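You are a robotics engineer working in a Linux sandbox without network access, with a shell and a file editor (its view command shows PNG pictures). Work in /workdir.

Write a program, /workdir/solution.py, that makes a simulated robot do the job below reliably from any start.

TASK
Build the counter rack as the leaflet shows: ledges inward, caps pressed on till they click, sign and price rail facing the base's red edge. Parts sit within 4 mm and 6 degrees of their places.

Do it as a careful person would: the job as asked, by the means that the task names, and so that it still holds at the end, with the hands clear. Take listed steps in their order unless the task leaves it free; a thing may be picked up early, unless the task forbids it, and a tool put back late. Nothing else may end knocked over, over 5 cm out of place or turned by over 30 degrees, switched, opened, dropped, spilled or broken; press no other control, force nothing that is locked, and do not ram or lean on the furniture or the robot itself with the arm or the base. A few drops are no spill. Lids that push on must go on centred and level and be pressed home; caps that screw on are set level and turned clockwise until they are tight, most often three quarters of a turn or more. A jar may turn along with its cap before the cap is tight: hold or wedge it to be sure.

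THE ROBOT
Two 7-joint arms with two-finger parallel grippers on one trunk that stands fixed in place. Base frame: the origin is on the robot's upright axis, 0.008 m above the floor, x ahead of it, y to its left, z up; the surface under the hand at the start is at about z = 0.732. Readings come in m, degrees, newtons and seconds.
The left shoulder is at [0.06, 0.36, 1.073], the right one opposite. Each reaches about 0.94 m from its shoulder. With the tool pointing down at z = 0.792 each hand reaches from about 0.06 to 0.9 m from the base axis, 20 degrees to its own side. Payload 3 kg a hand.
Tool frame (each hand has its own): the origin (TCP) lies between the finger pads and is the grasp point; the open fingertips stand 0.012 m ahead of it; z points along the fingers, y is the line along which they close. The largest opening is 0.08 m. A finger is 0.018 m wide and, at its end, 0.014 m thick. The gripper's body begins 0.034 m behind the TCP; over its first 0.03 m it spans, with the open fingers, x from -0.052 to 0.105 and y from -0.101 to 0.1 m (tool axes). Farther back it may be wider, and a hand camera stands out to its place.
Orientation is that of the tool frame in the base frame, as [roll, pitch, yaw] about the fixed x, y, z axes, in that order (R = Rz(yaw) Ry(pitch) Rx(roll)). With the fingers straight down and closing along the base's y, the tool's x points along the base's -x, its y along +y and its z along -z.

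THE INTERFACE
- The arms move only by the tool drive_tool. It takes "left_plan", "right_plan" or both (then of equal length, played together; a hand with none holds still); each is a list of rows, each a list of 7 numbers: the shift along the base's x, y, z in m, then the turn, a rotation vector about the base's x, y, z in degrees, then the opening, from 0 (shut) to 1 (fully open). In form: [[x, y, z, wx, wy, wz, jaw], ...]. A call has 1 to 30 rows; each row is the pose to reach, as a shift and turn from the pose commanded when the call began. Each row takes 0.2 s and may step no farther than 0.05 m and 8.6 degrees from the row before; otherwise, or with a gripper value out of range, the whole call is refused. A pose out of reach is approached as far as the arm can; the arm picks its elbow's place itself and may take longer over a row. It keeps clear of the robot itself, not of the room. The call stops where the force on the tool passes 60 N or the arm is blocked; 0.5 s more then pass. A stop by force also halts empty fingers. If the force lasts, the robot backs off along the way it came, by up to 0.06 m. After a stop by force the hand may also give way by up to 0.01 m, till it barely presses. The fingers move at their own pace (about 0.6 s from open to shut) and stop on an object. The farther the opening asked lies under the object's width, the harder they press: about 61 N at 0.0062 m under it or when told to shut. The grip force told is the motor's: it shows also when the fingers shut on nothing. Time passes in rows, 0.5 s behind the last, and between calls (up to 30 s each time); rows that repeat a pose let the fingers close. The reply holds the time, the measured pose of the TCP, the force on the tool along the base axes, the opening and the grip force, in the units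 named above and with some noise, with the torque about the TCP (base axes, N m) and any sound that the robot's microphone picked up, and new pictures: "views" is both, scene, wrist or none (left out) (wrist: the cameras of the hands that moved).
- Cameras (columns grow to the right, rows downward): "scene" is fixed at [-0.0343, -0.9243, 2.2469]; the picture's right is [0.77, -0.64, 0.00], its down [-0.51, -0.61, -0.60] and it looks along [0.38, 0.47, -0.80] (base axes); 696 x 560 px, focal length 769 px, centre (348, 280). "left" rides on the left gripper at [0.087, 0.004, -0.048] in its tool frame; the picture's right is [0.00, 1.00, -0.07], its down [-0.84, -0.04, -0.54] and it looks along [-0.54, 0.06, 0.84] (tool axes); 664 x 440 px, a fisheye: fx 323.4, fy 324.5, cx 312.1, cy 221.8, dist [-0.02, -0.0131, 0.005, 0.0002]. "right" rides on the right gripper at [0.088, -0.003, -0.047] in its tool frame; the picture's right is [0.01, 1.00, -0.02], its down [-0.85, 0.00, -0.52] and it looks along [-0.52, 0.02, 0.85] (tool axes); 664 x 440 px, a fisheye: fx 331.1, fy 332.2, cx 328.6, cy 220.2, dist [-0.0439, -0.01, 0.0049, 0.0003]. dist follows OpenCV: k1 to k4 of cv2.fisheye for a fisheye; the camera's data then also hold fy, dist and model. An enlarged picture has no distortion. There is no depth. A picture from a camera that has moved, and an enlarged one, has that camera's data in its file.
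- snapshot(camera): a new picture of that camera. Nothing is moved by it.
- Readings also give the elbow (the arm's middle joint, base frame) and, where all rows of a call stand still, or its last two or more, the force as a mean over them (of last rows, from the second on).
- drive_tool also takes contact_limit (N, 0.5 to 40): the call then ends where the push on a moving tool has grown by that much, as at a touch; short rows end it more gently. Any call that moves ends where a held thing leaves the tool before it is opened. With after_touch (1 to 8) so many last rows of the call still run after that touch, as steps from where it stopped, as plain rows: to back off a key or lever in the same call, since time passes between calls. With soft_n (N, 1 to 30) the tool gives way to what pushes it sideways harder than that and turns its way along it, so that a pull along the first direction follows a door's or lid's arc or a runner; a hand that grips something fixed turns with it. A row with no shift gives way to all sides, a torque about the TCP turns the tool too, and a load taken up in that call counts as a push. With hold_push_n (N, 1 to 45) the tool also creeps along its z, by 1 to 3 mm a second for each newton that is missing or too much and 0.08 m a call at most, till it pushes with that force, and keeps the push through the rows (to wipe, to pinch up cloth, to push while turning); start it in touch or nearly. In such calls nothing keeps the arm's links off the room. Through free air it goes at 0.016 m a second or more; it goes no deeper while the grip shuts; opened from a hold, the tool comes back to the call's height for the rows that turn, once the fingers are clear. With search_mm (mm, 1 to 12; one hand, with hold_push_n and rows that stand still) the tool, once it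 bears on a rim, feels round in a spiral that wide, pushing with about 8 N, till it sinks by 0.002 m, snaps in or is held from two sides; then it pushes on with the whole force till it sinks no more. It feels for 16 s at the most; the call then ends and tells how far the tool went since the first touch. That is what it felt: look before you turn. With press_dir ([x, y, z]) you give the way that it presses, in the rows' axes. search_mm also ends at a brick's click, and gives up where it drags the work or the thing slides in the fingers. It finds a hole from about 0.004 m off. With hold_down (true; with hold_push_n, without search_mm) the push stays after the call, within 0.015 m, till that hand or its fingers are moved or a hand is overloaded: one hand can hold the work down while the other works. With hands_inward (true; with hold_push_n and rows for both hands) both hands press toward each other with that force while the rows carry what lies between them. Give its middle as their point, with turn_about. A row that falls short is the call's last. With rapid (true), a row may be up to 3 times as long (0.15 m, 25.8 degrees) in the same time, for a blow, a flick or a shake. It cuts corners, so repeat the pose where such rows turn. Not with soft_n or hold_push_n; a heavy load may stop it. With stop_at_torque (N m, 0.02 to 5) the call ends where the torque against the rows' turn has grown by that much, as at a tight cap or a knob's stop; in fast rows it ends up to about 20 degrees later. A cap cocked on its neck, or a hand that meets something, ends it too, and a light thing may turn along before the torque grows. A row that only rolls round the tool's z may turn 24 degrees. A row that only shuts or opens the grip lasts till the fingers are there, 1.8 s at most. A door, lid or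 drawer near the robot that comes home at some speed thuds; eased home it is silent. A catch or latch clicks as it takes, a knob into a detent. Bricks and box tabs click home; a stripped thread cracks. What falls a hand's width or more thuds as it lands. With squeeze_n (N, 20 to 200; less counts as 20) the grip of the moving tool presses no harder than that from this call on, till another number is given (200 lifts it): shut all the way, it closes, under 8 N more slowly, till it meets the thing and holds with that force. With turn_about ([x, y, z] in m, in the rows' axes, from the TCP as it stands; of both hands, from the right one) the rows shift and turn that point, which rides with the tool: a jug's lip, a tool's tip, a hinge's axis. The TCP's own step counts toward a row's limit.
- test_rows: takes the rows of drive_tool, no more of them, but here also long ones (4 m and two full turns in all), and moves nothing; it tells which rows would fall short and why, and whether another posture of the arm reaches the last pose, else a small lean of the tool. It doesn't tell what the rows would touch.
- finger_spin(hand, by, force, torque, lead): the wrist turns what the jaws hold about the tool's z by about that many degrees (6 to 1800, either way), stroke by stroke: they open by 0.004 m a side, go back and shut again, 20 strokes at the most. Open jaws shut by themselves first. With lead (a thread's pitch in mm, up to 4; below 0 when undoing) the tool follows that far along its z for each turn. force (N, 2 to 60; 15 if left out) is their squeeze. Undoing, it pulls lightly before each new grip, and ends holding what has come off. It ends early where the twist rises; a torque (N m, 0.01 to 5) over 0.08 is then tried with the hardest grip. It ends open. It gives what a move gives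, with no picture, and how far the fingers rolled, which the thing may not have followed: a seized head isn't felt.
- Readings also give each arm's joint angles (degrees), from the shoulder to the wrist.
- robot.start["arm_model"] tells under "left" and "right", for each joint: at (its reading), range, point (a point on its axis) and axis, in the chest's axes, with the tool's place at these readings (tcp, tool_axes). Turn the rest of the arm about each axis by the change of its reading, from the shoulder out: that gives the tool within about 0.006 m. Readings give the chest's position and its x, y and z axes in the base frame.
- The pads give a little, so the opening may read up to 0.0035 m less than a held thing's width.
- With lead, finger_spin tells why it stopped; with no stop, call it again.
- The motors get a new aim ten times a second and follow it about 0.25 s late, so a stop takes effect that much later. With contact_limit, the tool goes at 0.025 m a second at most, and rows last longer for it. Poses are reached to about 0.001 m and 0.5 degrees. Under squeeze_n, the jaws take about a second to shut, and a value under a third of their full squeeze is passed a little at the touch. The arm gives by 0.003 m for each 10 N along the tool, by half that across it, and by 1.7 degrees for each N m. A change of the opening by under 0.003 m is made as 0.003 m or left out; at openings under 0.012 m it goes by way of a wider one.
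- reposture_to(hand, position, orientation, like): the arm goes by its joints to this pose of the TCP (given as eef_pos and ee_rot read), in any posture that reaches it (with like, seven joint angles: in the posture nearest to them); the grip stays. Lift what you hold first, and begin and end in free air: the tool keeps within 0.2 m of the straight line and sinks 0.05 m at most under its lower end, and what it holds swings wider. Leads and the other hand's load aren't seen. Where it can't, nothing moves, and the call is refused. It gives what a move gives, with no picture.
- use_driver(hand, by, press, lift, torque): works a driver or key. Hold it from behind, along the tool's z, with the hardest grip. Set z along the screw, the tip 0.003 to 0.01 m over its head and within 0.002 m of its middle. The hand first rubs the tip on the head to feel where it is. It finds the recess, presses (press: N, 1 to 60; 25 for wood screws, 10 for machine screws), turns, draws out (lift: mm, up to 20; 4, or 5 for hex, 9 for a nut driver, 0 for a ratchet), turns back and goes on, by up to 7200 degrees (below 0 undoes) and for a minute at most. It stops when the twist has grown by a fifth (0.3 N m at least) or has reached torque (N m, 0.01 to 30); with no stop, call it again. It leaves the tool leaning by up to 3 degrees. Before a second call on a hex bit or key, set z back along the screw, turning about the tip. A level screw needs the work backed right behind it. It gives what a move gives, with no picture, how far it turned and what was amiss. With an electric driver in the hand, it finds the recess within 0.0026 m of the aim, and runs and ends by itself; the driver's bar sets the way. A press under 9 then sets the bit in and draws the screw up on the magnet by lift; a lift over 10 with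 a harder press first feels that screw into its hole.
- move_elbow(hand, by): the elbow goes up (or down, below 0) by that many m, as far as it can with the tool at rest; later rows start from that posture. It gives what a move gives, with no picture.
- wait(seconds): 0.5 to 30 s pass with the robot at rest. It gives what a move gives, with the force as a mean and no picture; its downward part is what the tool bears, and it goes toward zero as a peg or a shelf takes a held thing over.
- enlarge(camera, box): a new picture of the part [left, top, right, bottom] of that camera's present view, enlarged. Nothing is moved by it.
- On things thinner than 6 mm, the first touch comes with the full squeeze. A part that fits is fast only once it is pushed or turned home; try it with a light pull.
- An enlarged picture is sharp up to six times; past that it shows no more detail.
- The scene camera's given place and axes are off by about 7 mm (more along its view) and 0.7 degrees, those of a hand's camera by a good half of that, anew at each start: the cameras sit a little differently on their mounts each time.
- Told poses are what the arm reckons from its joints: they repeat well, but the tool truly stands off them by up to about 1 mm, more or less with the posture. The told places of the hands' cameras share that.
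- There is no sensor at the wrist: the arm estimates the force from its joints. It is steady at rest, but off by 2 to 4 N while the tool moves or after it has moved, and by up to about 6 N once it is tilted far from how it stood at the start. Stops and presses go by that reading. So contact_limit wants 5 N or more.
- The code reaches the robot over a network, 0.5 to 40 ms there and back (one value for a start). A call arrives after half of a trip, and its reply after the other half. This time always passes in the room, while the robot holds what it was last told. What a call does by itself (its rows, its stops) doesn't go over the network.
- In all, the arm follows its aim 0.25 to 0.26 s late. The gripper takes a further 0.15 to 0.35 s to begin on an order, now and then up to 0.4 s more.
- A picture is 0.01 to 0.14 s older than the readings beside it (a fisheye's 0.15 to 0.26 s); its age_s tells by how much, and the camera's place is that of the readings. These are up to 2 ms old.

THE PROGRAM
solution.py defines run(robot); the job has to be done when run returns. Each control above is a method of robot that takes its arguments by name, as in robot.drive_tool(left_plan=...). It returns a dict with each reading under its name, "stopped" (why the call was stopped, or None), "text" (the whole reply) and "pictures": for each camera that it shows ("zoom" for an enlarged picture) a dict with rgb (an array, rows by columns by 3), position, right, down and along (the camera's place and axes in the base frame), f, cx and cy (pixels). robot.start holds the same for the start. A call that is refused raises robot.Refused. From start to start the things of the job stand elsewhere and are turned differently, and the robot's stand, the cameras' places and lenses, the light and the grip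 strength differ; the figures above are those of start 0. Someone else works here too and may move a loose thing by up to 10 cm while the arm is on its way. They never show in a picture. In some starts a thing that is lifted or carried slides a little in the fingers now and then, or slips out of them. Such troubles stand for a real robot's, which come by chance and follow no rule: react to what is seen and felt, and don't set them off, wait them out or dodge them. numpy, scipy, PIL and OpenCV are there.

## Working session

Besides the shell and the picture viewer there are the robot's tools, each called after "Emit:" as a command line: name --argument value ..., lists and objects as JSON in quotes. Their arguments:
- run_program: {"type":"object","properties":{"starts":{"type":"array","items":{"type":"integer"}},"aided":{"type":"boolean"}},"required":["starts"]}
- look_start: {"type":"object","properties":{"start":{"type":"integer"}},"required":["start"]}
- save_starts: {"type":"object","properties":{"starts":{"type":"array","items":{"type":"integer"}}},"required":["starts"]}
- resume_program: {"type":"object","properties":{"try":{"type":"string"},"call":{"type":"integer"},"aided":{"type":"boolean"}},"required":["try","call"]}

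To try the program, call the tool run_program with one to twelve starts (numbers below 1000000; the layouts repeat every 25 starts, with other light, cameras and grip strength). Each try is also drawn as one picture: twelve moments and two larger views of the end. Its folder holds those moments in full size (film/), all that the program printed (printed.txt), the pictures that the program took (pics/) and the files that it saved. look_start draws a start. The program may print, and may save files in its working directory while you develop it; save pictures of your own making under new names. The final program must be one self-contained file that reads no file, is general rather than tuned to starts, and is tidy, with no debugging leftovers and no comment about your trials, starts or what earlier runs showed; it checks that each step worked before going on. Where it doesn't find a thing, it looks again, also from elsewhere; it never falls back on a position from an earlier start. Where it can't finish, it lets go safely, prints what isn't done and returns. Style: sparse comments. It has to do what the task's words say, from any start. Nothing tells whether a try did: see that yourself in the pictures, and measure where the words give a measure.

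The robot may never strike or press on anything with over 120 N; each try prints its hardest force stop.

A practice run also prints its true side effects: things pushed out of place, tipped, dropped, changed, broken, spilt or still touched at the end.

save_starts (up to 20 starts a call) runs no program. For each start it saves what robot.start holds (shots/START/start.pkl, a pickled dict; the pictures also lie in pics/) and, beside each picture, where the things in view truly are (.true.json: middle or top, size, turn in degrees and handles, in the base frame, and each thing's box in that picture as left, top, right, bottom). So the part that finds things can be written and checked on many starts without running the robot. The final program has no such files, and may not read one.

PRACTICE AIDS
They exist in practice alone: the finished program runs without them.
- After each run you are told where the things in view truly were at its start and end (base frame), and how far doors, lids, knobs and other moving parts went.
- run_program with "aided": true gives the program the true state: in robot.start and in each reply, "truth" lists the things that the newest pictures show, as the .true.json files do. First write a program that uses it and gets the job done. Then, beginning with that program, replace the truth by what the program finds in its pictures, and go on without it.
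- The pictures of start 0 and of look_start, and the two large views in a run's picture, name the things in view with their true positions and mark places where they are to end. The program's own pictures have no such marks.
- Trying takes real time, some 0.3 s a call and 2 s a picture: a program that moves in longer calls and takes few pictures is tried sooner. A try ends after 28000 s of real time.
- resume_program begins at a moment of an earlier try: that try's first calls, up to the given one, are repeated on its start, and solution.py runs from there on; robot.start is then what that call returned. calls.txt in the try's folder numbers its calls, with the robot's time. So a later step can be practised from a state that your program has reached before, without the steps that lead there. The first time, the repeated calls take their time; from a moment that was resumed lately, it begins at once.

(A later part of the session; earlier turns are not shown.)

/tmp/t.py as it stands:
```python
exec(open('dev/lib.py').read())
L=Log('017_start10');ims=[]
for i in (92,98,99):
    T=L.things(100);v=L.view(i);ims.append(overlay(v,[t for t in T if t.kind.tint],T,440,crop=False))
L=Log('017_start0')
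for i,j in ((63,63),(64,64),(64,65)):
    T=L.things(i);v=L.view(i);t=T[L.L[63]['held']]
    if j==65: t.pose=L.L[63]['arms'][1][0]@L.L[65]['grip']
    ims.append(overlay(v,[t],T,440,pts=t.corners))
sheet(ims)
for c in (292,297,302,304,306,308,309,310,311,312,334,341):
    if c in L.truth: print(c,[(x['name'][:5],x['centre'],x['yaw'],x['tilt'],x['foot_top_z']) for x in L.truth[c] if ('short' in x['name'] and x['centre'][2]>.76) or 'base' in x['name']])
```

View /workdir/pics/m1.png

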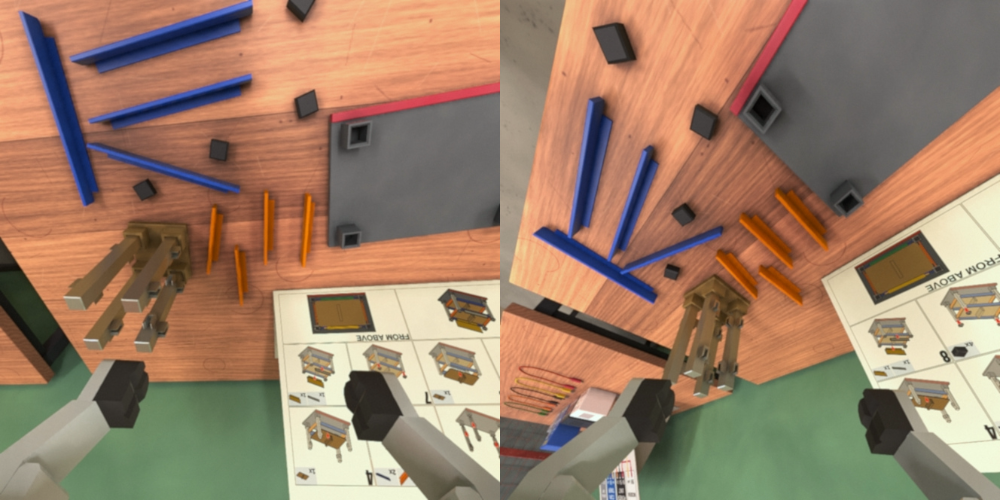

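```bash
cd /workdir && wc -l src/* && cat dev/t.py && cat dev/lib.py && cat dev/opts.py
```

```text
   225 src/a_core.py
   357 src/b_fit.py
   225 src/c_find.py
   109 src/c_fine.py
   158 src/c_hunt.py
   257 src/d_arm.py
   317 src/e_plan.py
   112 src/f_rack.py
   283 src/g_cell.py
   395 src/h_handle.py
   295 src/j_job.py
  2733 total
exec(open('dev/lib.py').read())
j,L=job_at('054_322',45);j.sited=False
s=max((t for t in j.loose if t.kind is SHORT),key=lambda t:t.centre[0]);arm=j.arms[1];arm.jaw=arm.width
G=all_grasps(s);src=j.source(arm,s,G);room=j.room()
ok=[(round(G[k].cost+src.effort[k]+src.crowding(k),1),k) for k in range(len(G)) if src.effort[k]<np.inf and src.crowding(k)<np.inf];print(len(G),np.isfinite(src.effort).sum(),sorted(ok))
c,g=best_grasp(src);goal=hover(s,g,.04)
print(goal,arm.strain(goal),arm.posture(goal),room.arm_gap(arm,goal)*1e3,arm.jaw)
for t in j.things: 
    x=Room([t]).arm_gap(arm,goal)
    if x<AMPLE: print(t.kind.name,t.centre,x*1e3,[round(Room([t]).gap(p)*1e3,1) for p in hand_parts(goal,arm.jaw)+arm.limbs(goal)])
for up in (0,.04,.08,.12,.17):
    inward=unit((arm.shoulder-goal[:3,3])*(1,1,0))
    print(up,[(round(arm.strain(T)[0],2),round(room.arm_gap(arm,T)*1e3)) for aside,lean in ((0, 0), (0.05 * inward, 0), (0.14 * inward, 0), (0.07 * EX, 0), (0, 25)) for T in [pose(turn(np.cross(EZ, inward), lean)[:3, :3] @ goal[:3, :3], goal[:3, 3] + up * EZ + aside)]])
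sheet([cv2.resize(L.view(i).rgb[...,::-1],(500,500)) for i in (29,31)],cols=2)
import sys,pickle,time,glob
for f in sorted(glob.glob('src/*.py'))+['dev/restore.py']: exec(compile(open(f).read(),f,'exec'))
np.set_printoptions(precision=2,suppress=True,linewidth=170,legacy='1.25')
_m=open('dev/meas.py').read()
exec(_m[_m.index('def overlay'):_m.index('def measure')]+_m[_m.index('def data'):])
class Fake:
    Refused=RuntimeError
    def __init__(s,n=0): s.start=pickle.load(open(f'shots/{n}/start.pkl','rb'))
def job_at(run,i,palette=False):
    L=Log(run);j=restore(Job(Fake()),L,i,palette)
    for a,(p,w) in zip(j.arms,L.L[i]['arms']): a.offsets=np.zeros(7);a.told=a.aim=p;a.width=w
    return j,L
```

```bash
cd /workdir && cat src/e_plan*
```

```text
# ---------------------------------------------------------------- planning

AMPLE = 25 * MM
MISSED = 3


class Bench:
    """The top's height, and its sides as rows of outward normal and distance."""

    def __init__(self, level, sides):
        self.level, self.sides = level, np.array(sides)

    def margin(self, points):
        """How far inside the top's edges the points are."""
        return (self.sides[:, 2] - points[..., :2] @ self.sides[:, :2].T).min(-1)


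class Room:
    """What a hand and its load have to keep clear of."""

    def __init__(self, things, bench=None):
        cloud = np.concatenate([[-EZ], *(thing.world(thing.kind.skin) for thing in things)])
        self.cloud, self.bench = np.ascontiguousarray(cloud[np.argsort(cloud[:, 2])].T), bench

    def near(self, corners, margin=AMPLE):
        low, high = corners.min(0) - margin, corners.max(0) + margin
        x, y, _ = above = self.cloud[:, np.searchsorted(self.cloud[2], low[2]):]
        return above[:, (x > low[0]) & (x < high[0]) & (y > low[1]) & (y < high[1])].T

    def gap(self, thing):
        corners = thing.corners
        points = self.near(corners)
        nearest = thing.kind.gaps(thing.local(points)).min() if len(points) else AMPLE
        return min(nearest, corners[:, 2].min() - self.bench.level if self.bench else AMPLE, AMPLE)

    def finger_gap(self, tool, width):
        return min(map(self.gap, fingers(tool, width)))

    def hand_gap(self, arm, tool):
        return min(map(self.gap, [Thing(HAND, tool), *arm.limbs(tool)]))

    def arm_gap(self, arm, tool):
        """The least gap of the arm and its load; the bench's edge counts as a wall for the load's middle."""
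        gap = min(self.hand_gap(arm, tool), self.finger_gap(tool, max(arm.jaw, arm.width)))
        if arm.held:
            load = arm.held.moved(tool @ arm.grip)
            gap = min(gap, self.gap(load), max(self.bench.margin(load.centre), 0) + 7 * MM)
        return gap

    def hazard(self, arm, tools):
        """For each two poses: how much of the way between them the load is so near the edge that it could topple off."""
        if not arm.held:
            return 0
        middles = np.array([arm.held.moved(T @ arm.grip).centre for T in tools])
        margins = self.bench.margin(np.linspace(middles[:, None], middles, 7))
        return ramp(margins, 0.08 + 0.55 * np.ptp(arm.held.corners[:, 2]), 0).mean(0)

    def route(self, arm, start, goal):
        """Corner poses of a short, clear way to the goal, or None."""
        ends = [(T, self.arm_gap(arm, T) - 1.5 * MM) for T in (start, goal)]
        limit = max(1.0, *arm.strain([start, goal]) + 0.02)
        nodes = [start, goal]
        for T, up in itertools.product((start, goal), (0, 0.04, 0.08, 0.12, 0.17, 0.23, 0.3)):
            inward = unit((arm.shoulder - T[:3, 3]) * (1, 1, 0))
            ways = (0, 0), (0.05 * inward, 0), (0.14 * inward, 0), (0.07 * EX, 0), (0, 25)
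            if not up or T[2, 3] + up < self.bench.level + 0.46:
                nodes += [pose(turn(np.cross(EZ, inward), lean)[:3, :3] @ T[:3, :3], T[:3, 3] + up * EZ + aside)
                          for aside, lean in ways[not up:]]
        nodes = np.array(nodes)
        marks = np.hstack([nodes[:, :3, 3], 0.2 * nodes[:, :3, 2]])
        costs = np.linalg.norm(marks[:, None] - marks, axis=2) * (1 + 15 * self.hazard(arm, nodes)) + 0.02

        @functools.cache
        def clear(i, j, margin):
            poses = arm.between(nodes[i], nodes[j], 0.015, 5)
            return arm.strain(poses).max() <= limit and all(
                self.arm_gap(arm, T) >= min(margin, *(gap + 10 * margin * apart(T, end)[0] for end, gap in ends))
                for T in poses[::3] + poses[1::3] + poses[2::3])

        for margin in (20 * MM, 6 * MM, min(6 * MM, *(gap for _, gap in ends))):
            free = [k < 2 or clear(k, k, margin) for k in range(len(nodes))]
            lengths = np.outer(free, free) * costs
            while (before := dijkstra(lengths, indices=0, return_predecessors=True)[1])[1] >= 0:
                legs = [(before[1], 1)]
                while legs[0][0]:
                    legs.insert(0, (before[legs[0][0]], legs[0][0]))
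                blocked = next((leg for leg in legs if not clear(*leg, margin)), None)
                if not blocked:
                    return [nodes[j] for _, j in legs]
                lengths[blocked] = 0
        return None


# tool: where the tool goes, in the thing's frame. grip: the thing in the tool's frame once the pads have squared it.
Grasp = namedtuple("Grasp", "tool grip width cost")


@functools.cache
def grasps_for(kind, scale):
    grasps = []

    def add(x, y, z, yaws, width, pitches, cost=0.0, roll=0):
        for yaw, pitch in itertools.product(yaws, pitches):
            at = np.array([x, y, z]) * MM * scale
            tool, squared = (tool_pose(at, yaw, pitch, k) @ shift(z=-7 * MM) for k in (roll, 0))
            beyond_view = apply(inv(squared), kind.corners * scale)[:, 0].max() > 0.082
            grasps.append(Grasp(tool, inv(squared), width * MM * scale,
                                cost + abs(x + y) / 80 + (abs(pitch) + 3 * abs(roll)) / 40 + 1.5 * beyond_view))

    if kind in (LONG, SHORT):
        spots = range(-96, 97, 12) if kind is LONG else (0, *(side * x for x in range(16, 50, 3) for side in (-1, 1)))
        for x, (z, cost) in itertools.product(spots, ((14, 0), (19, 0.4), (22, 1), (24, 2))):
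            add(x, 0, z, (0, 180), 5, range(-30, 31, 10 if kind is LONG else 5), cost)
        for x, roll in itertools.product(np.linspace(-0.8, 0.8, 9) * kind.high[0] / MM, (-24, -16, -8, 8, 16, 24)):
            add(x, 0, 21, (0, 180), 5, range(-30, 31, 10), 2, roll)
    elif kind is POST:
        for z, cost in ((160, 0), (163, 0.3)):
            add(0, 0, z, QUARTERS, 18, range(-45, 46, 5), cost)
        for z in (25, 85):
            add(0, 0, z, QUARTERS, 18, (-120, -90, 90, 120), 8)
    elif kind is BOARD:
        for y in (-20, 0, 20):
            add(0, y, 22, (90, 270), 12, range(-30, 31, 10))
    elif kind is CAP:
        for z, cost in ((8.5, 0), (11, 0.3)):
            add(0, 0, z, QUARTERS, 23.2, range(-50, 51, 5), cost)
    elif kind is BASE:
        for i, j in CORNERS:
            add(70 * i, 115 * j, 27, [-90 * j], 26.6, range(-20, 11, 10))
    else:
        middle, size = (k(kind.pieces[0], axis=0) / MM for k in (np.mean, np.ptp))
        top = middle[2] + size[2] / 2
        for x, roll in itertools.product(range(-70, 71, 14), range(-24, 25, 4)):
            for depth, cost in ((3, 0), (0.5, 1.5)) if roll or kind is RAIL else [(10, 0)]:
                add(x, middle[1], top - depth, (0, 180), size[1], range(-30, 31, 10), cost, roll)
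    return grasps


def square_grasps(kind, scale):
    return [grasp for grasp in grasps_for(kind, scale) if np.allclose(grasp.tool, inv(grasp.grip))]


def lying_grasps(thing):
    """Grasps from above, across a thing that lies in any way."""
    spans, axes, grasps = np.ptp(thing.kind.pieces[0], axis=0), thing.pose[:3, :3].T, []
    end = spans.max() * thing.scale / 2 - 3 * MM
    spots = np.linspace(-end, end, 2 * int(end / 0.012) + 1) if end > 0.012 else [0]
    for axis in axes[(spans > 0.6 * spans.max()) & (np.abs(axes[:, 2]) < 0.9)]:
        level = unit(np.cross(EZ, axis))
        own = max([*axes, *-axes], key=lambda other: other @ level)
        for across in [level] if own @ level > 0.995 else [level, own]:
            frame = inv(thing.pose) @ pose(np.column_stack([axis, across, np.cross(axis, across)]), thing.centre)
            pieces = [apply(inv(frame), piece * thing.scale) for piece in thing.kind.pieces]
            for x, lift in itertools.product(spots, (1.1 * MM, 6.2 * MM, 9 * MM)):
                near, between = ([piece for piece in pieces if piece[:, 0].min() - k < x < piece[:, 0].max() + k]
                                 for k in (11.5 * MM, 3 * MM))
                tips = np.concatenate(near)[:, 2].min() + lift
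                _, y, z = np.concatenate([piece for piece in near if piece[:, 2].max() > tips - MM] or near).T
                bite, width = min(z[y < y.min() + MM].max(), z[y > y.max() - MM].max()) - tips, np.ptp(y)
                for yaw, pitch in itertools.product((0, 180), range(-45, 46, 15)):
                    cos, sin = np.abs(turn(EZ, pitch)[:2, 0])
                    at = x, y.min() + width / 2, tips + (5 * cos + 9 * sin) * MM
                    tool = frame @ tool_pose(at, yaw, pitch) @ shift(z=-7 * MM)
                    cost = abs(x) / 0.08 + (abs(x) == end) + 2 * sin + (own @ across < 0.98)
                    cost += 1.7 * crowding(bite - 2 * MM * sin, 0, 9 * MM)
                    if cost < np.inf and width < 0.074 and len(between) == len(near):
                        grasps.append(Grasp(tool, inv(tool), width, cost))
    return grasps


def all_grasps(thing):
    return grasps_for(thing.kind, thing.scale) + (lying_grasps(thing) if tilt_of(thing.pose) > 8 else [])


def hooks(thing, direction, width=0.0, asides=(0, -0.025, 0.025, -0.05, 0.05, -0.075, 0.075)):
    """Tool poses with the fingertips behind a thing's top, or failing that pressed on it, to slide it in a direction."""
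    heading, found = np.degrees(np.arctan2(direction[1], direction[0])), []
    frame = upright(*thing.centre, heading)
    points = apply(inv(frame), thing.world(thing.kind.skin))
    for aside in asides:
        if not points[:, 1].min() < aside < points[:, 1].max():
            continue
        x, _, z = points[np.abs(points[:, 1] - aside) < 0.018].T / MM
        edge = x[z > z.max() - 1.5].min()
        spots = [(edge - 3.5, z.max(), depth, cost) for depth, cost in ((9, 0), (5, 1), (3, 2.5))]
        spots += [(k, z[np.abs(x - k) < 10].max() - 3, 0, 3.5) for k in np.arange(x.min() + 6, x.max(), 12)]
        for (along, up, depth, cost), yaw, lean, camera in itertools.product(
                spots, range(-30, 31, 15), range(0, 61, 10), (0, 180)):
            face = tool_pose((along * MM, aside, up * MM), yaw, lean)
            tool = inv(thing.pose) @ frame @ face @ shift(9 * MM, 0, (depth - 12) * MM) @ turn(EZ, camera)
            cost += (aside / 0.035) ** 2 + lean / 30 + abs(yaw) * (0.03 + 4 * width)
            found.append(Grasp(tool, inv(tool), width, cost))
    return found


def shoves(base, side):
    """Tool poses with the spread fingertips slanting against the base's left (1) or right (-1) edge."""
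    edge = np.array([0, side * (140 * base.scale + 3.5), 11 * base.scale]) * MM
    tools = [tool_pose(edge - x * EX, -90 * side, -lean) @ turn(EZ, 180) @ shift(z=-12 * MM)
             for x in (0, 0.015, 0.03) for lean in range(45, 56, 2)]
    return [Grasp(tool, inv(tool), 0.06, -100 * tool[0, 3]) for tool in tools]


def from_above(grasp):
    """Whether a hand with this grasp can stand the thing upright."""
    return grasp.grip[2, 2] < -0.6 and abs(grasp.grip[1, 2]) < 0.4


def undercuts(kind, grasp):
    """Whether a finger lies under a part of the upright thing, so that the hand can't leave it upward."""
    return abs(grasp.grip[1, 2]) > 0.5 or kind is POST and grasp.tool[2, 3] < (TIERS[1] + 3) * MM


def hover(thing, grasp, by):
    """The tool's pose so far above a grasp, in line with the faces that it grips."""
    across = thing.pose[:3, :3] @ grasp.grip[1, :3]
    return pose(at=by * unit(EZ - across[2] * across)) @ thing.pose @ grasp.tool


def opening(width, wide=False):
    return min(width + (13 if wide else 8) * MM, 0.08)


def crowding(gap, least, enough):
    """What a gap costs: nothing if it is enough, and no end under the least."""
    return np.inf if gap < least else 3 * max(0, (enough - gap) / (enough - least)) ** 2


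def filled_in(way, step=12 * MM):
    """Poses all along a way that doesn't turn."""
    return np.concatenate([np.linspace(A, B, int(apart(A, B)[0] / step) + 2) for A, B in zip(way, way[1:])])


def carrying(grasps, way):
    """For each grasp, the tool's poses that bring the thing along a way."""
    return np.array(way)[None] @ inv([grasp.grip for grasp in grasps])[:, None]


class Station:
    """The tool's way to a place for each grasp, and what each grasp costs there."""

    def __init__(self, room, arm, grasps, tools, leeway=0.0):
        self.room, self.arm, self.grasps, self.tools, self.leeway = room, arm, grasps, np.array(tools), leeway
        strain = arm.strain(self.tools).reshape(len(grasps), -1).max(1)
        self.effort = np.where(strain < 0.95 + 30 * leeway, 2 * strain ** 3, np.inf)
        for miss in arm.misses:
            self.shun(miss, MISSED)
        self.crowding = functools.cache(self.crowding)

    def shun(self, tool, cost):
        """Adds a cost to the grasps that end near this pose."""
        self.effort[np.all(np.abs(self.tools[:, -1] - tool) < (0.2, 0.2, 0.2, 0.015), axis=(1, 2))] += cost

    def crowding(self, k):
        hand, tips = self.room.hand_gap(self.arm, self.tools[k, -1]), AMPLE
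        for tool in filled_in(self.tools[k, ::-1]):
            hand = min(hand, self.room.gap(Thing(HAND, tool)))
            tips = min(tips, self.room.finger_gap(tool, opening(self.grasps[k].width)))
            cost = crowding(hand + self.leeway, 1.5 * MM, 8 * MM) + crowding(tips + self.leeway, 0.8 * MM, 3 * MM)
            if cost == np.inf:
                break
        return cost


class Meeting:
    """Where one hand can pass its load to the other, and what each of the taker's grasps costs there."""

    ATTITUDES = Rotation.random(1200, random_state=1).as_matrix()

    def __init__(self, spots, giver, hold, taker, grasps):
        self.hold, self.taker, self.grasps = hold, taker, grasps
        self.effort, self.hand = np.zeros(len(grasps)), Room(hand_parts(inv(hold.grip), opening(hold.width)))
        places = np.array([pose(R) for R in self.ATTITUDES])
        places = np.concatenate([pose(at=spot) @ places for spot, _ in spots])
        cost = np.repeat([cost for _, cost in spots], len(self.ATTITUDES)) + self.unease(giver, places @ inv(hold.grip))
        self.places, self.cost = places[cost < np.inf], cost[cost < np.inf]
        self.crowding = functools.cache(self.crowding)

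    @staticmethod
    def unease(arm, tools):
        strain, (_, sideways, upward) = arm.strain(tools), tools[:, :3, 2].T
        cost = strain + (1 + upward) ** 2 + 0.5 * (1 + arm.side * sideways)
        return np.where((strain < 0.5) & (upward < 0.15), cost, np.inf)

    def ranked(self, grasp):
        cost = self.cost + self.unease(self.taker, self.places @ inv(grasp.grip))
        return [(cost[n], self.places[n]) for n in np.argsort(cost)[:150] if cost[n] < np.inf]

    def crowding(self, k):
        grasp = self.grasps[k]
        taken = Room(hand_parts(inv(grasp.grip), grasp.width))
        gaps = []
        for (room, hold), back in itertools.product(((self.hand, grasp), (taken, self.hold)), (0, 0.015, 0.03, 0.05)):
            gaps.append([room.gap(part) for part in hand_parts(inv(hold.grip) @ shift(z=-back), opening(hold.width))])
            hand, *tips = np.min(gaps, axis=0)
            cost = crowding(hand, 12 * MM, AMPLE) + crowding(min(tips), 1.5 * MM, 20 * MM)
            if cost == np.inf:
                return cost
        return cost + min([cost for cost, _ in self.ranked(grasp)], default=np.inf)


def best_grasp(*stations):
    """Cost and the grasp that serves all the stations best; None if no grasp does."""
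    grasps = stations[0].grasps
    floor = sum(station.effort for station in stations) + [grasp.cost for grasp in grasps]
    best = np.inf, None
    for k in np.argsort(floor):
        cost = floor[k]
        if cost >= best[0]:
            break
        for station in stations:
            cost += station.crowding(k) if cost < best[0] else 0
        if cost < best[0]:
            best = cost, grasps[k]
    return best
```

```bash
cd /workdir && cat src/j_job*
```

```text
# ---------------------------------------------------------------- the job

PATIENCE = 75


def footprint(points):
    return cv2.convexHull(np.float32(points[:, :2] / MM))


def cross(a, b):
    return cv2.intersectConvexConvex(a, b)[0] > 0


class Job(Fitter):
    def __init__(self, robot):
        super().__init__(robot)
        self.sited, self.doubtful, self.cleared = False, False, set()

    @property
    def dear(self):
        """The cost from which a change of grip is better than going straight to the seat."""
        return 9 + MISSED * sum(len(arm.misses) for arm in self.arms)

    def strays(self):
        """The loose things that have tumbled or lie on the rack, the topmost first."""
        base = footprint(self.rack.base.corners)
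        found = [thing for thing in self.loose if tilt_of(thing.pose) > 8 or cross(footprint(thing.corners), base)]
        return sorted(found, key=lambda thing: -thing.centre[2])

    def covers_others(self, thing):
        return any(cross(footprint(thing.corners), footprint(other.corners))
                   for other in [self.rack.base, *self.loose] if other is not thing)

    def places_aside(self, arm, thing, hold):
        for rest in sorted(thing.kind.resting_poses(), key=lambda T: -T[2, :3] @ thing.pose[2, :3])[:3]:
            yield from self.handy_places(arm, thing, hold, rest[:3, :3])

    def set_down_somewhere(self, arm, places):
        """Sets the held thing down at the first of the places that it has a way to; False if there is none."""
        room, tried = self.room(), []
        for place in places:
            if all(np.any(np.greater(apart(place, other), (0.03, 20))) for other in tried):
                if room.route(arm, arm.aim, raised(place, 0.04) @ inv(arm.grip)):
                    self.set_down(arm, place)
                    return True
                tried.append(place)
            if len(tried) > 12:
                break
        return False

    def take_away(self, thing):
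        """Takes a thing that is in the way, if a hand can and has room to put it aside."""
        for arm in self.arms[::1 if thing.kind in (BOARD, RAIL, SIGN) else -1]:
            _, grasp = best_grasp(self.source(arm, thing, all_grasps(thing)))
            if grasp and next(self.places_aside(arm, thing, grasp), None) is not None:
                self.take(arm, thing, grasp)
                self.cleared.add(thing)
                return True
        return False

    def lift_neighbour(self, thing):
        """Takes away a loose thing that keeps the fingers from this one; False if none does."""
        arm, gap, space = self.nearer_arm(thing.centre), Room([thing]).gap, thing.radius + 0.02
        close = [other for other in self.loose if other is not thing and not other.in_stand and gap(other) < AMPLE]
        _, grasp = best_grasp(self.source(arm, thing, all_grasps(thing), self.room(*close)))
        self.reserved[1:] = [thing.centre + box(space, space, 0.0)]
        return bool(grasp) and any(map(self.take_away, sorted(close, key=gap)))

    def remoteness(self, centre):
        """What it costs the hands to build the rack there."""
        return sum((max(0, np.linalg.norm((centre - arm.shoulder)[:2]) - easy) / 0.02) ** 2
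                   for arm, easy in zip(self.arms, (0.72, 0.685)))

    def plan_site(self):
        """Where to slide the base so that both hands reach it: its poses on the way and the ground it covers."""
        base, best = self.rack.base, (np.inf,)
        outline = base.world(box(0.103, 0.148, 0.0))
        others = [(thing.kind, footprint(thing.corners)) for thing in self.besides(*self.rack.things)]
        for x, y, bent in itertools.product(np.arange(0.56, 0.75, 0.005), np.arange(-0.12, 0.15, 0.005), (0, 1)):
            move = np.append((x, y) - base.pose[:2, 3], 0)
            cost = self.remoteness(base.pose[:3, 3] + move) + np.linalg.norm(move) + 2 * abs(move[1]) + 0.1 * bent
            if cost < best[0] and self.bench.margin(outline + move).min() > 0:
                moves = [0 * move, move * (1, 1 - bent, 1), move]
                ground = [np.vstack([base.corners + a, outline + b]) for a, b in zip(moves, moves[1:])]
                cost += sum({LONG: 1, SHORT: 1, CAP: 0.7, BOARD: 3}.get(kind, np.inf) for kind, hull in others
                            if any(cross(hull, footprint(points)) for points in ground))
                if cost < best[0]:
                    best = cost, [pose(at=m) @ base.pose for m in moves], ground
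        if best[0] == np.inf:
            self.palette = None
            raise Trouble("the base can't be brought within reach")
        return best[1:]

    def slide_base(self, way):
        base, room = self.rack.base, self.room(*self.rack.things)
        for arm in self.arms:
            grasps = [grasp for grasp in grasps_for(BASE, self.scale)
                      if arm.side * base.pose[1, :3] @ grasp.tool[:3, 3] > 0]
            _, grasp = best_grasp(self.source(arm, base, grasps), Station(room, arm, grasps, carrying(grasps, way)))
            if grasp:
                self.seize(arm, base, grasp)
        stops = [raised(way[0], 4 * MM), *(raised(T, 4 * MM) for T in way[1:]), way[-1]]
        moves = filled_in([way[0], *stops], 7 * MM) @ inv(way[0])
        holders = [arm for arm in self.arms if not arm.jaw]
        base.lost = True
        if not holders or drive_arms(self.robot, {arm: moves @ arm.aim for arm in holders}):
            raise Trouble("the base does not slide")
        base.lost = False
        self.relocate(base, moves[-1] @ base.pose)
        for arm in holders:
            arm.let_go()
            arm.go(raised(arm.aim, 0.04))
            arm.lookout = None
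        self.check_rack(2)

    def prepare_site(self):
        """Clears the base's way and the space round it, and then slides it within reach of both hands."""
        base = self.rack.base
        way, ground = self.plan_site()
        self.planned = finished_rack(base.moved(way[-1])).things[:-2]
        self.reserved = [self.planned[0].world(box(0.11, 0.17, 0.0)), *ground]
        print('base',base.pose[:2,3],[T[:2,3] for T in way[1:]],round(self.remoteness(way[-1][:3,3]),1))  #D
        for thing in self.strays() + sorted(self.loose, key=lambda thing: (-thing.radius, thing.centre[1])):
            in_way = any(cross(footprint(thing.corners), footprint(points)) for points in ground)
            if (in_way or self.shut_in(thing)) and self.take_away(thing):
                return
            if in_way:
                raise Trouble(f"a {thing.kind.name} can't be cleared out of the base's way")
        self.slide_base(way)
        self.sited, self.reserved = apart(base.pose, way[-1])[0] < 0.012, self.reserved[:1]

    def shut_in(self, thing):
        """Whether the finished rack would stand too close to the thing to take it."""
        if np.linalg.norm(thing.centre - self.planned[0].centre) > 0.35 or thing.kind is POST:
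            return False
        arm, grasps = self.nearer_arm(thing.centre), all_grasps(thing)
        built_in = [self.rack.base, *(post for post in self.things if post.kind is POST)]
        free, hemmed = (best_grasp(self.source(arm, thing, grasps, self.room(*built_in, parts=parts)))[0]
                        for parts in ([], self.planned))
        return hemmed > free + (20 if thing in self.cleared else 2.5)

    def fetch(self, seats):
        """Takes the next part, after any that has strayed or is about to be shut in."""
        kind = seats[0].kind
        due = [thing for thing in self.loose if thing.kind is kind]
        if kind is POST and any(self.shut_in(thing) and self.take_away(thing) for thing in self.loose):
            return
        for thing in self.strays():
            if thing in due and (plan := self.choose([thing], seats)):
                break
            if self.covers_others(thing) and self.take_away(thing):
                return
        else:
            plan = self.choose(due, seats)
        if kind in (SIGN, RAIL) and due[0].in_stand and (not plan or plan[2].cost > 1.4) and self.draw_stand():
            return
        if plan:
            arm, thing, grasp, seats = plan
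            self.take(arm, thing, grasp)
            self.deliver(arm, seats)
        elif not any(self.lift_neighbour(thing) or self.work_free(thing) for thing in due if not thing.in_stand):
            for thing in due:
                thing.lost = True
            raise Trouble(f"no hand can take a {kind.name}")

    def choose(self, things, seats):
        """Which part to take, and how: arm, thing, grasp and the seats that it is meant for."""
        plans, grasps = {}, all_grasps(things[0]) if len(things) == 1 else grasps_for(seats[0].kind, self.scale)
        for arm in self.arms:
            sources = [self.source(arm, thing, grasps) for thing in things]
            for target, seat, _ in self.targets(arm, grasps, seats):
                for i, source in enumerate(sources):
                    cost, grasp = best_grasp(target, source)
                    if cost < plans.get((i, seats.index(seat)), [np.inf])[0]:
                        plans[i, seats.index(seat)] = cost, arm, things[i], grasp, [seat]
        costs = [[plans.get((i, j), [99])[0] for j in range(len(seats))] for i in range(len(things))]
        print('   costs',np.round(costs,1).tolist())  #D
        chosen = [plans[pair] for pair in zip(*linear_sum_assignment(costs)) if plans.get(pair, [np.inf])[0] < self.dear]
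        if chosen:
            return min(chosen, key=lambda plan: np.linalg.norm(plan[2].centre - plan[1].shoulder))[1:]
        plans = [(*self.plan_detour(arm, thing, seats), seats) for arm in self.arms for thing in things]
        cost, *plan = min(plans, key=first)
        return plan if cost < np.inf else None

    def plan_detour(self, arm, thing, seats):
        """Cost and way to take a thing that has to change its grip before it can be mounted."""
        best = np.inf, arm, thing, None
        source = self.source(arm, thing, all_grasps(thing))
        for _ in range(25):
            cost, grasp = best_grasp(source)
            if cost >= best[0]:
                break
            cost += 0 if from_above(grasp) else min(self.plan_passing(arm, grasp, seats)[0], 30)
            best = min(best, (cost, arm, thing, grasp), key=first)
            source.shun(hover(thing, grasp, 0), np.inf)
        return best

    def deliver(self, arm, seats):
        """Mounts the held thing, or changes the grip on it, or puts it aside if it isn't due."""
        thing = arm.held
        if self.sited and seats and thing.kind is seats[0].kind:
            cost, seat, symmetry = min(((best_grasp(target)[0], seat, symmetry) for target, seat, symmetry
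                                        in self.targets(arm, [arm.hold], seats, 1.2 * MM)), key=first)
            if cost < np.inf and arm.balks < 2:
                return self.mount(arm, seat, symmetry)
            if from_above(arm.hold) and self.set_down_somewhere(arm, self.places_to_regrip(arm, seats)):
                return
            if arm.balks < 4 and self.pass_over(arm, seats):
                return
        if not self.set_down_somewhere(arm, self.places_aside(arm, thing, arm.hold)):
            raise Trouble(f"there is no room to put a {thing.kind.name} down")

    def places_to_regrip(self, arm, seats):
        """Places to stand the held thing on, from which a hand can take it straight to a seat."""
        thing, grasps = arm.held, grasps_for(arm.held.kind, self.scale)
        targets = [target for taker in self.arms for target, _, _ in self.targets(taker, grasps, seats)]
        targets, tried = [target for target in targets if best_grasp(target)[1]], []
        for place in self.handy_places(arm, thing, arm.hold, np.eye(3), (0.06, 0.035, 0.021)):
            if all(np.any(np.greater(apart(place, other), (0.03, 40))) for other in tried):
                tried.append(place)
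                stood = thing.moved(place)
                sources = {taker: self.source(taker, stood, grasps, self.room(parts=[stood])) for taker in self.arms}
                if any(best_grasp(target, sources[target.arm])[0] < min(best_grasp(target)[0] + 2, self.dear - 0.5)
                       for target in targets):
                    yield place

    def step(self):
        """Does what the state of the work calls for next."""
        holder = next((arm for arm in self.arms if arm.held), None)
        for arm in self.arms:
            if not arm.held and not arm.jaw:
                arm.let_go()
        if not self.palette:
            self.survey()
        elif self.lost:
            self.search(max(self.lost, key=lambda thing: thing.radius))
        elif self.doubtful:
            self.check_rack(4 if self.rack.things[1:] else 2)
            self.doubtful = False
            if self.sited and not self.rack.things[1:]:
                self.sited = apart(self.rack.base.pose, self.planned[0].pose)[0] < 0.015
        elif holder:
            self.deliver(holder, self.rack.open_seats())
        elif not self.sited:
            self.prepare_site()
        else:
            self.fetch(self.rack.open_seats())

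    def build(self):
        """Works till the rack is complete and looked over, or till it makes no more headway."""
        headway, patience = 0, PATIENCE
        while patience > 0:
            patience -= 1
            try:
                if not self.palette or self.rack.open_seats() or self.lost:
                    self.step()
                else:
                    self.check_rack(4)
                    if self.rack.sign.tilt < 5:
                        return True
                    self.straighten(self.rack.sign)
            except Exception as trouble:
                print(f"Setback: {trouble}")
                if not isinstance(trouble,Trouble): print(__import__('traceback').format_exc()[-900:])  #D
                self.doubtful, patience = bool(self.palette), patience - 2
            if self.rack and len(self.rack.things) + self.sited > headway:
                headway, patience = len(self.rack.things) + self.sited, PATIENCE
                for arm in self.arms:
                    arm.misses.clear()
        return False

    def withdraw(self):
        for arm in sorted(self.arms, key=lambda arm: not arm.held):
            try:
                if arm.held:
                    self.deliver(arm, [])
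                elif not arm.jaw:
                    arm.let_go()
                self.park(arm)
            except (Trouble, self.robot.Refused) as trouble:
                print(f"Setback: {trouble}")


def run(robot):
    job = Job(robot)
    done = job.build()
    job.withdraw()
    if done:
        print("The rack is built.")
    elif job.rack:
        print("Not done:", ", ".join(seat.name for seat in job.rack.seats if not seat.thing) or "the last check")
    else:
        print("Not done: the whole rack, as its parts were not found")
```

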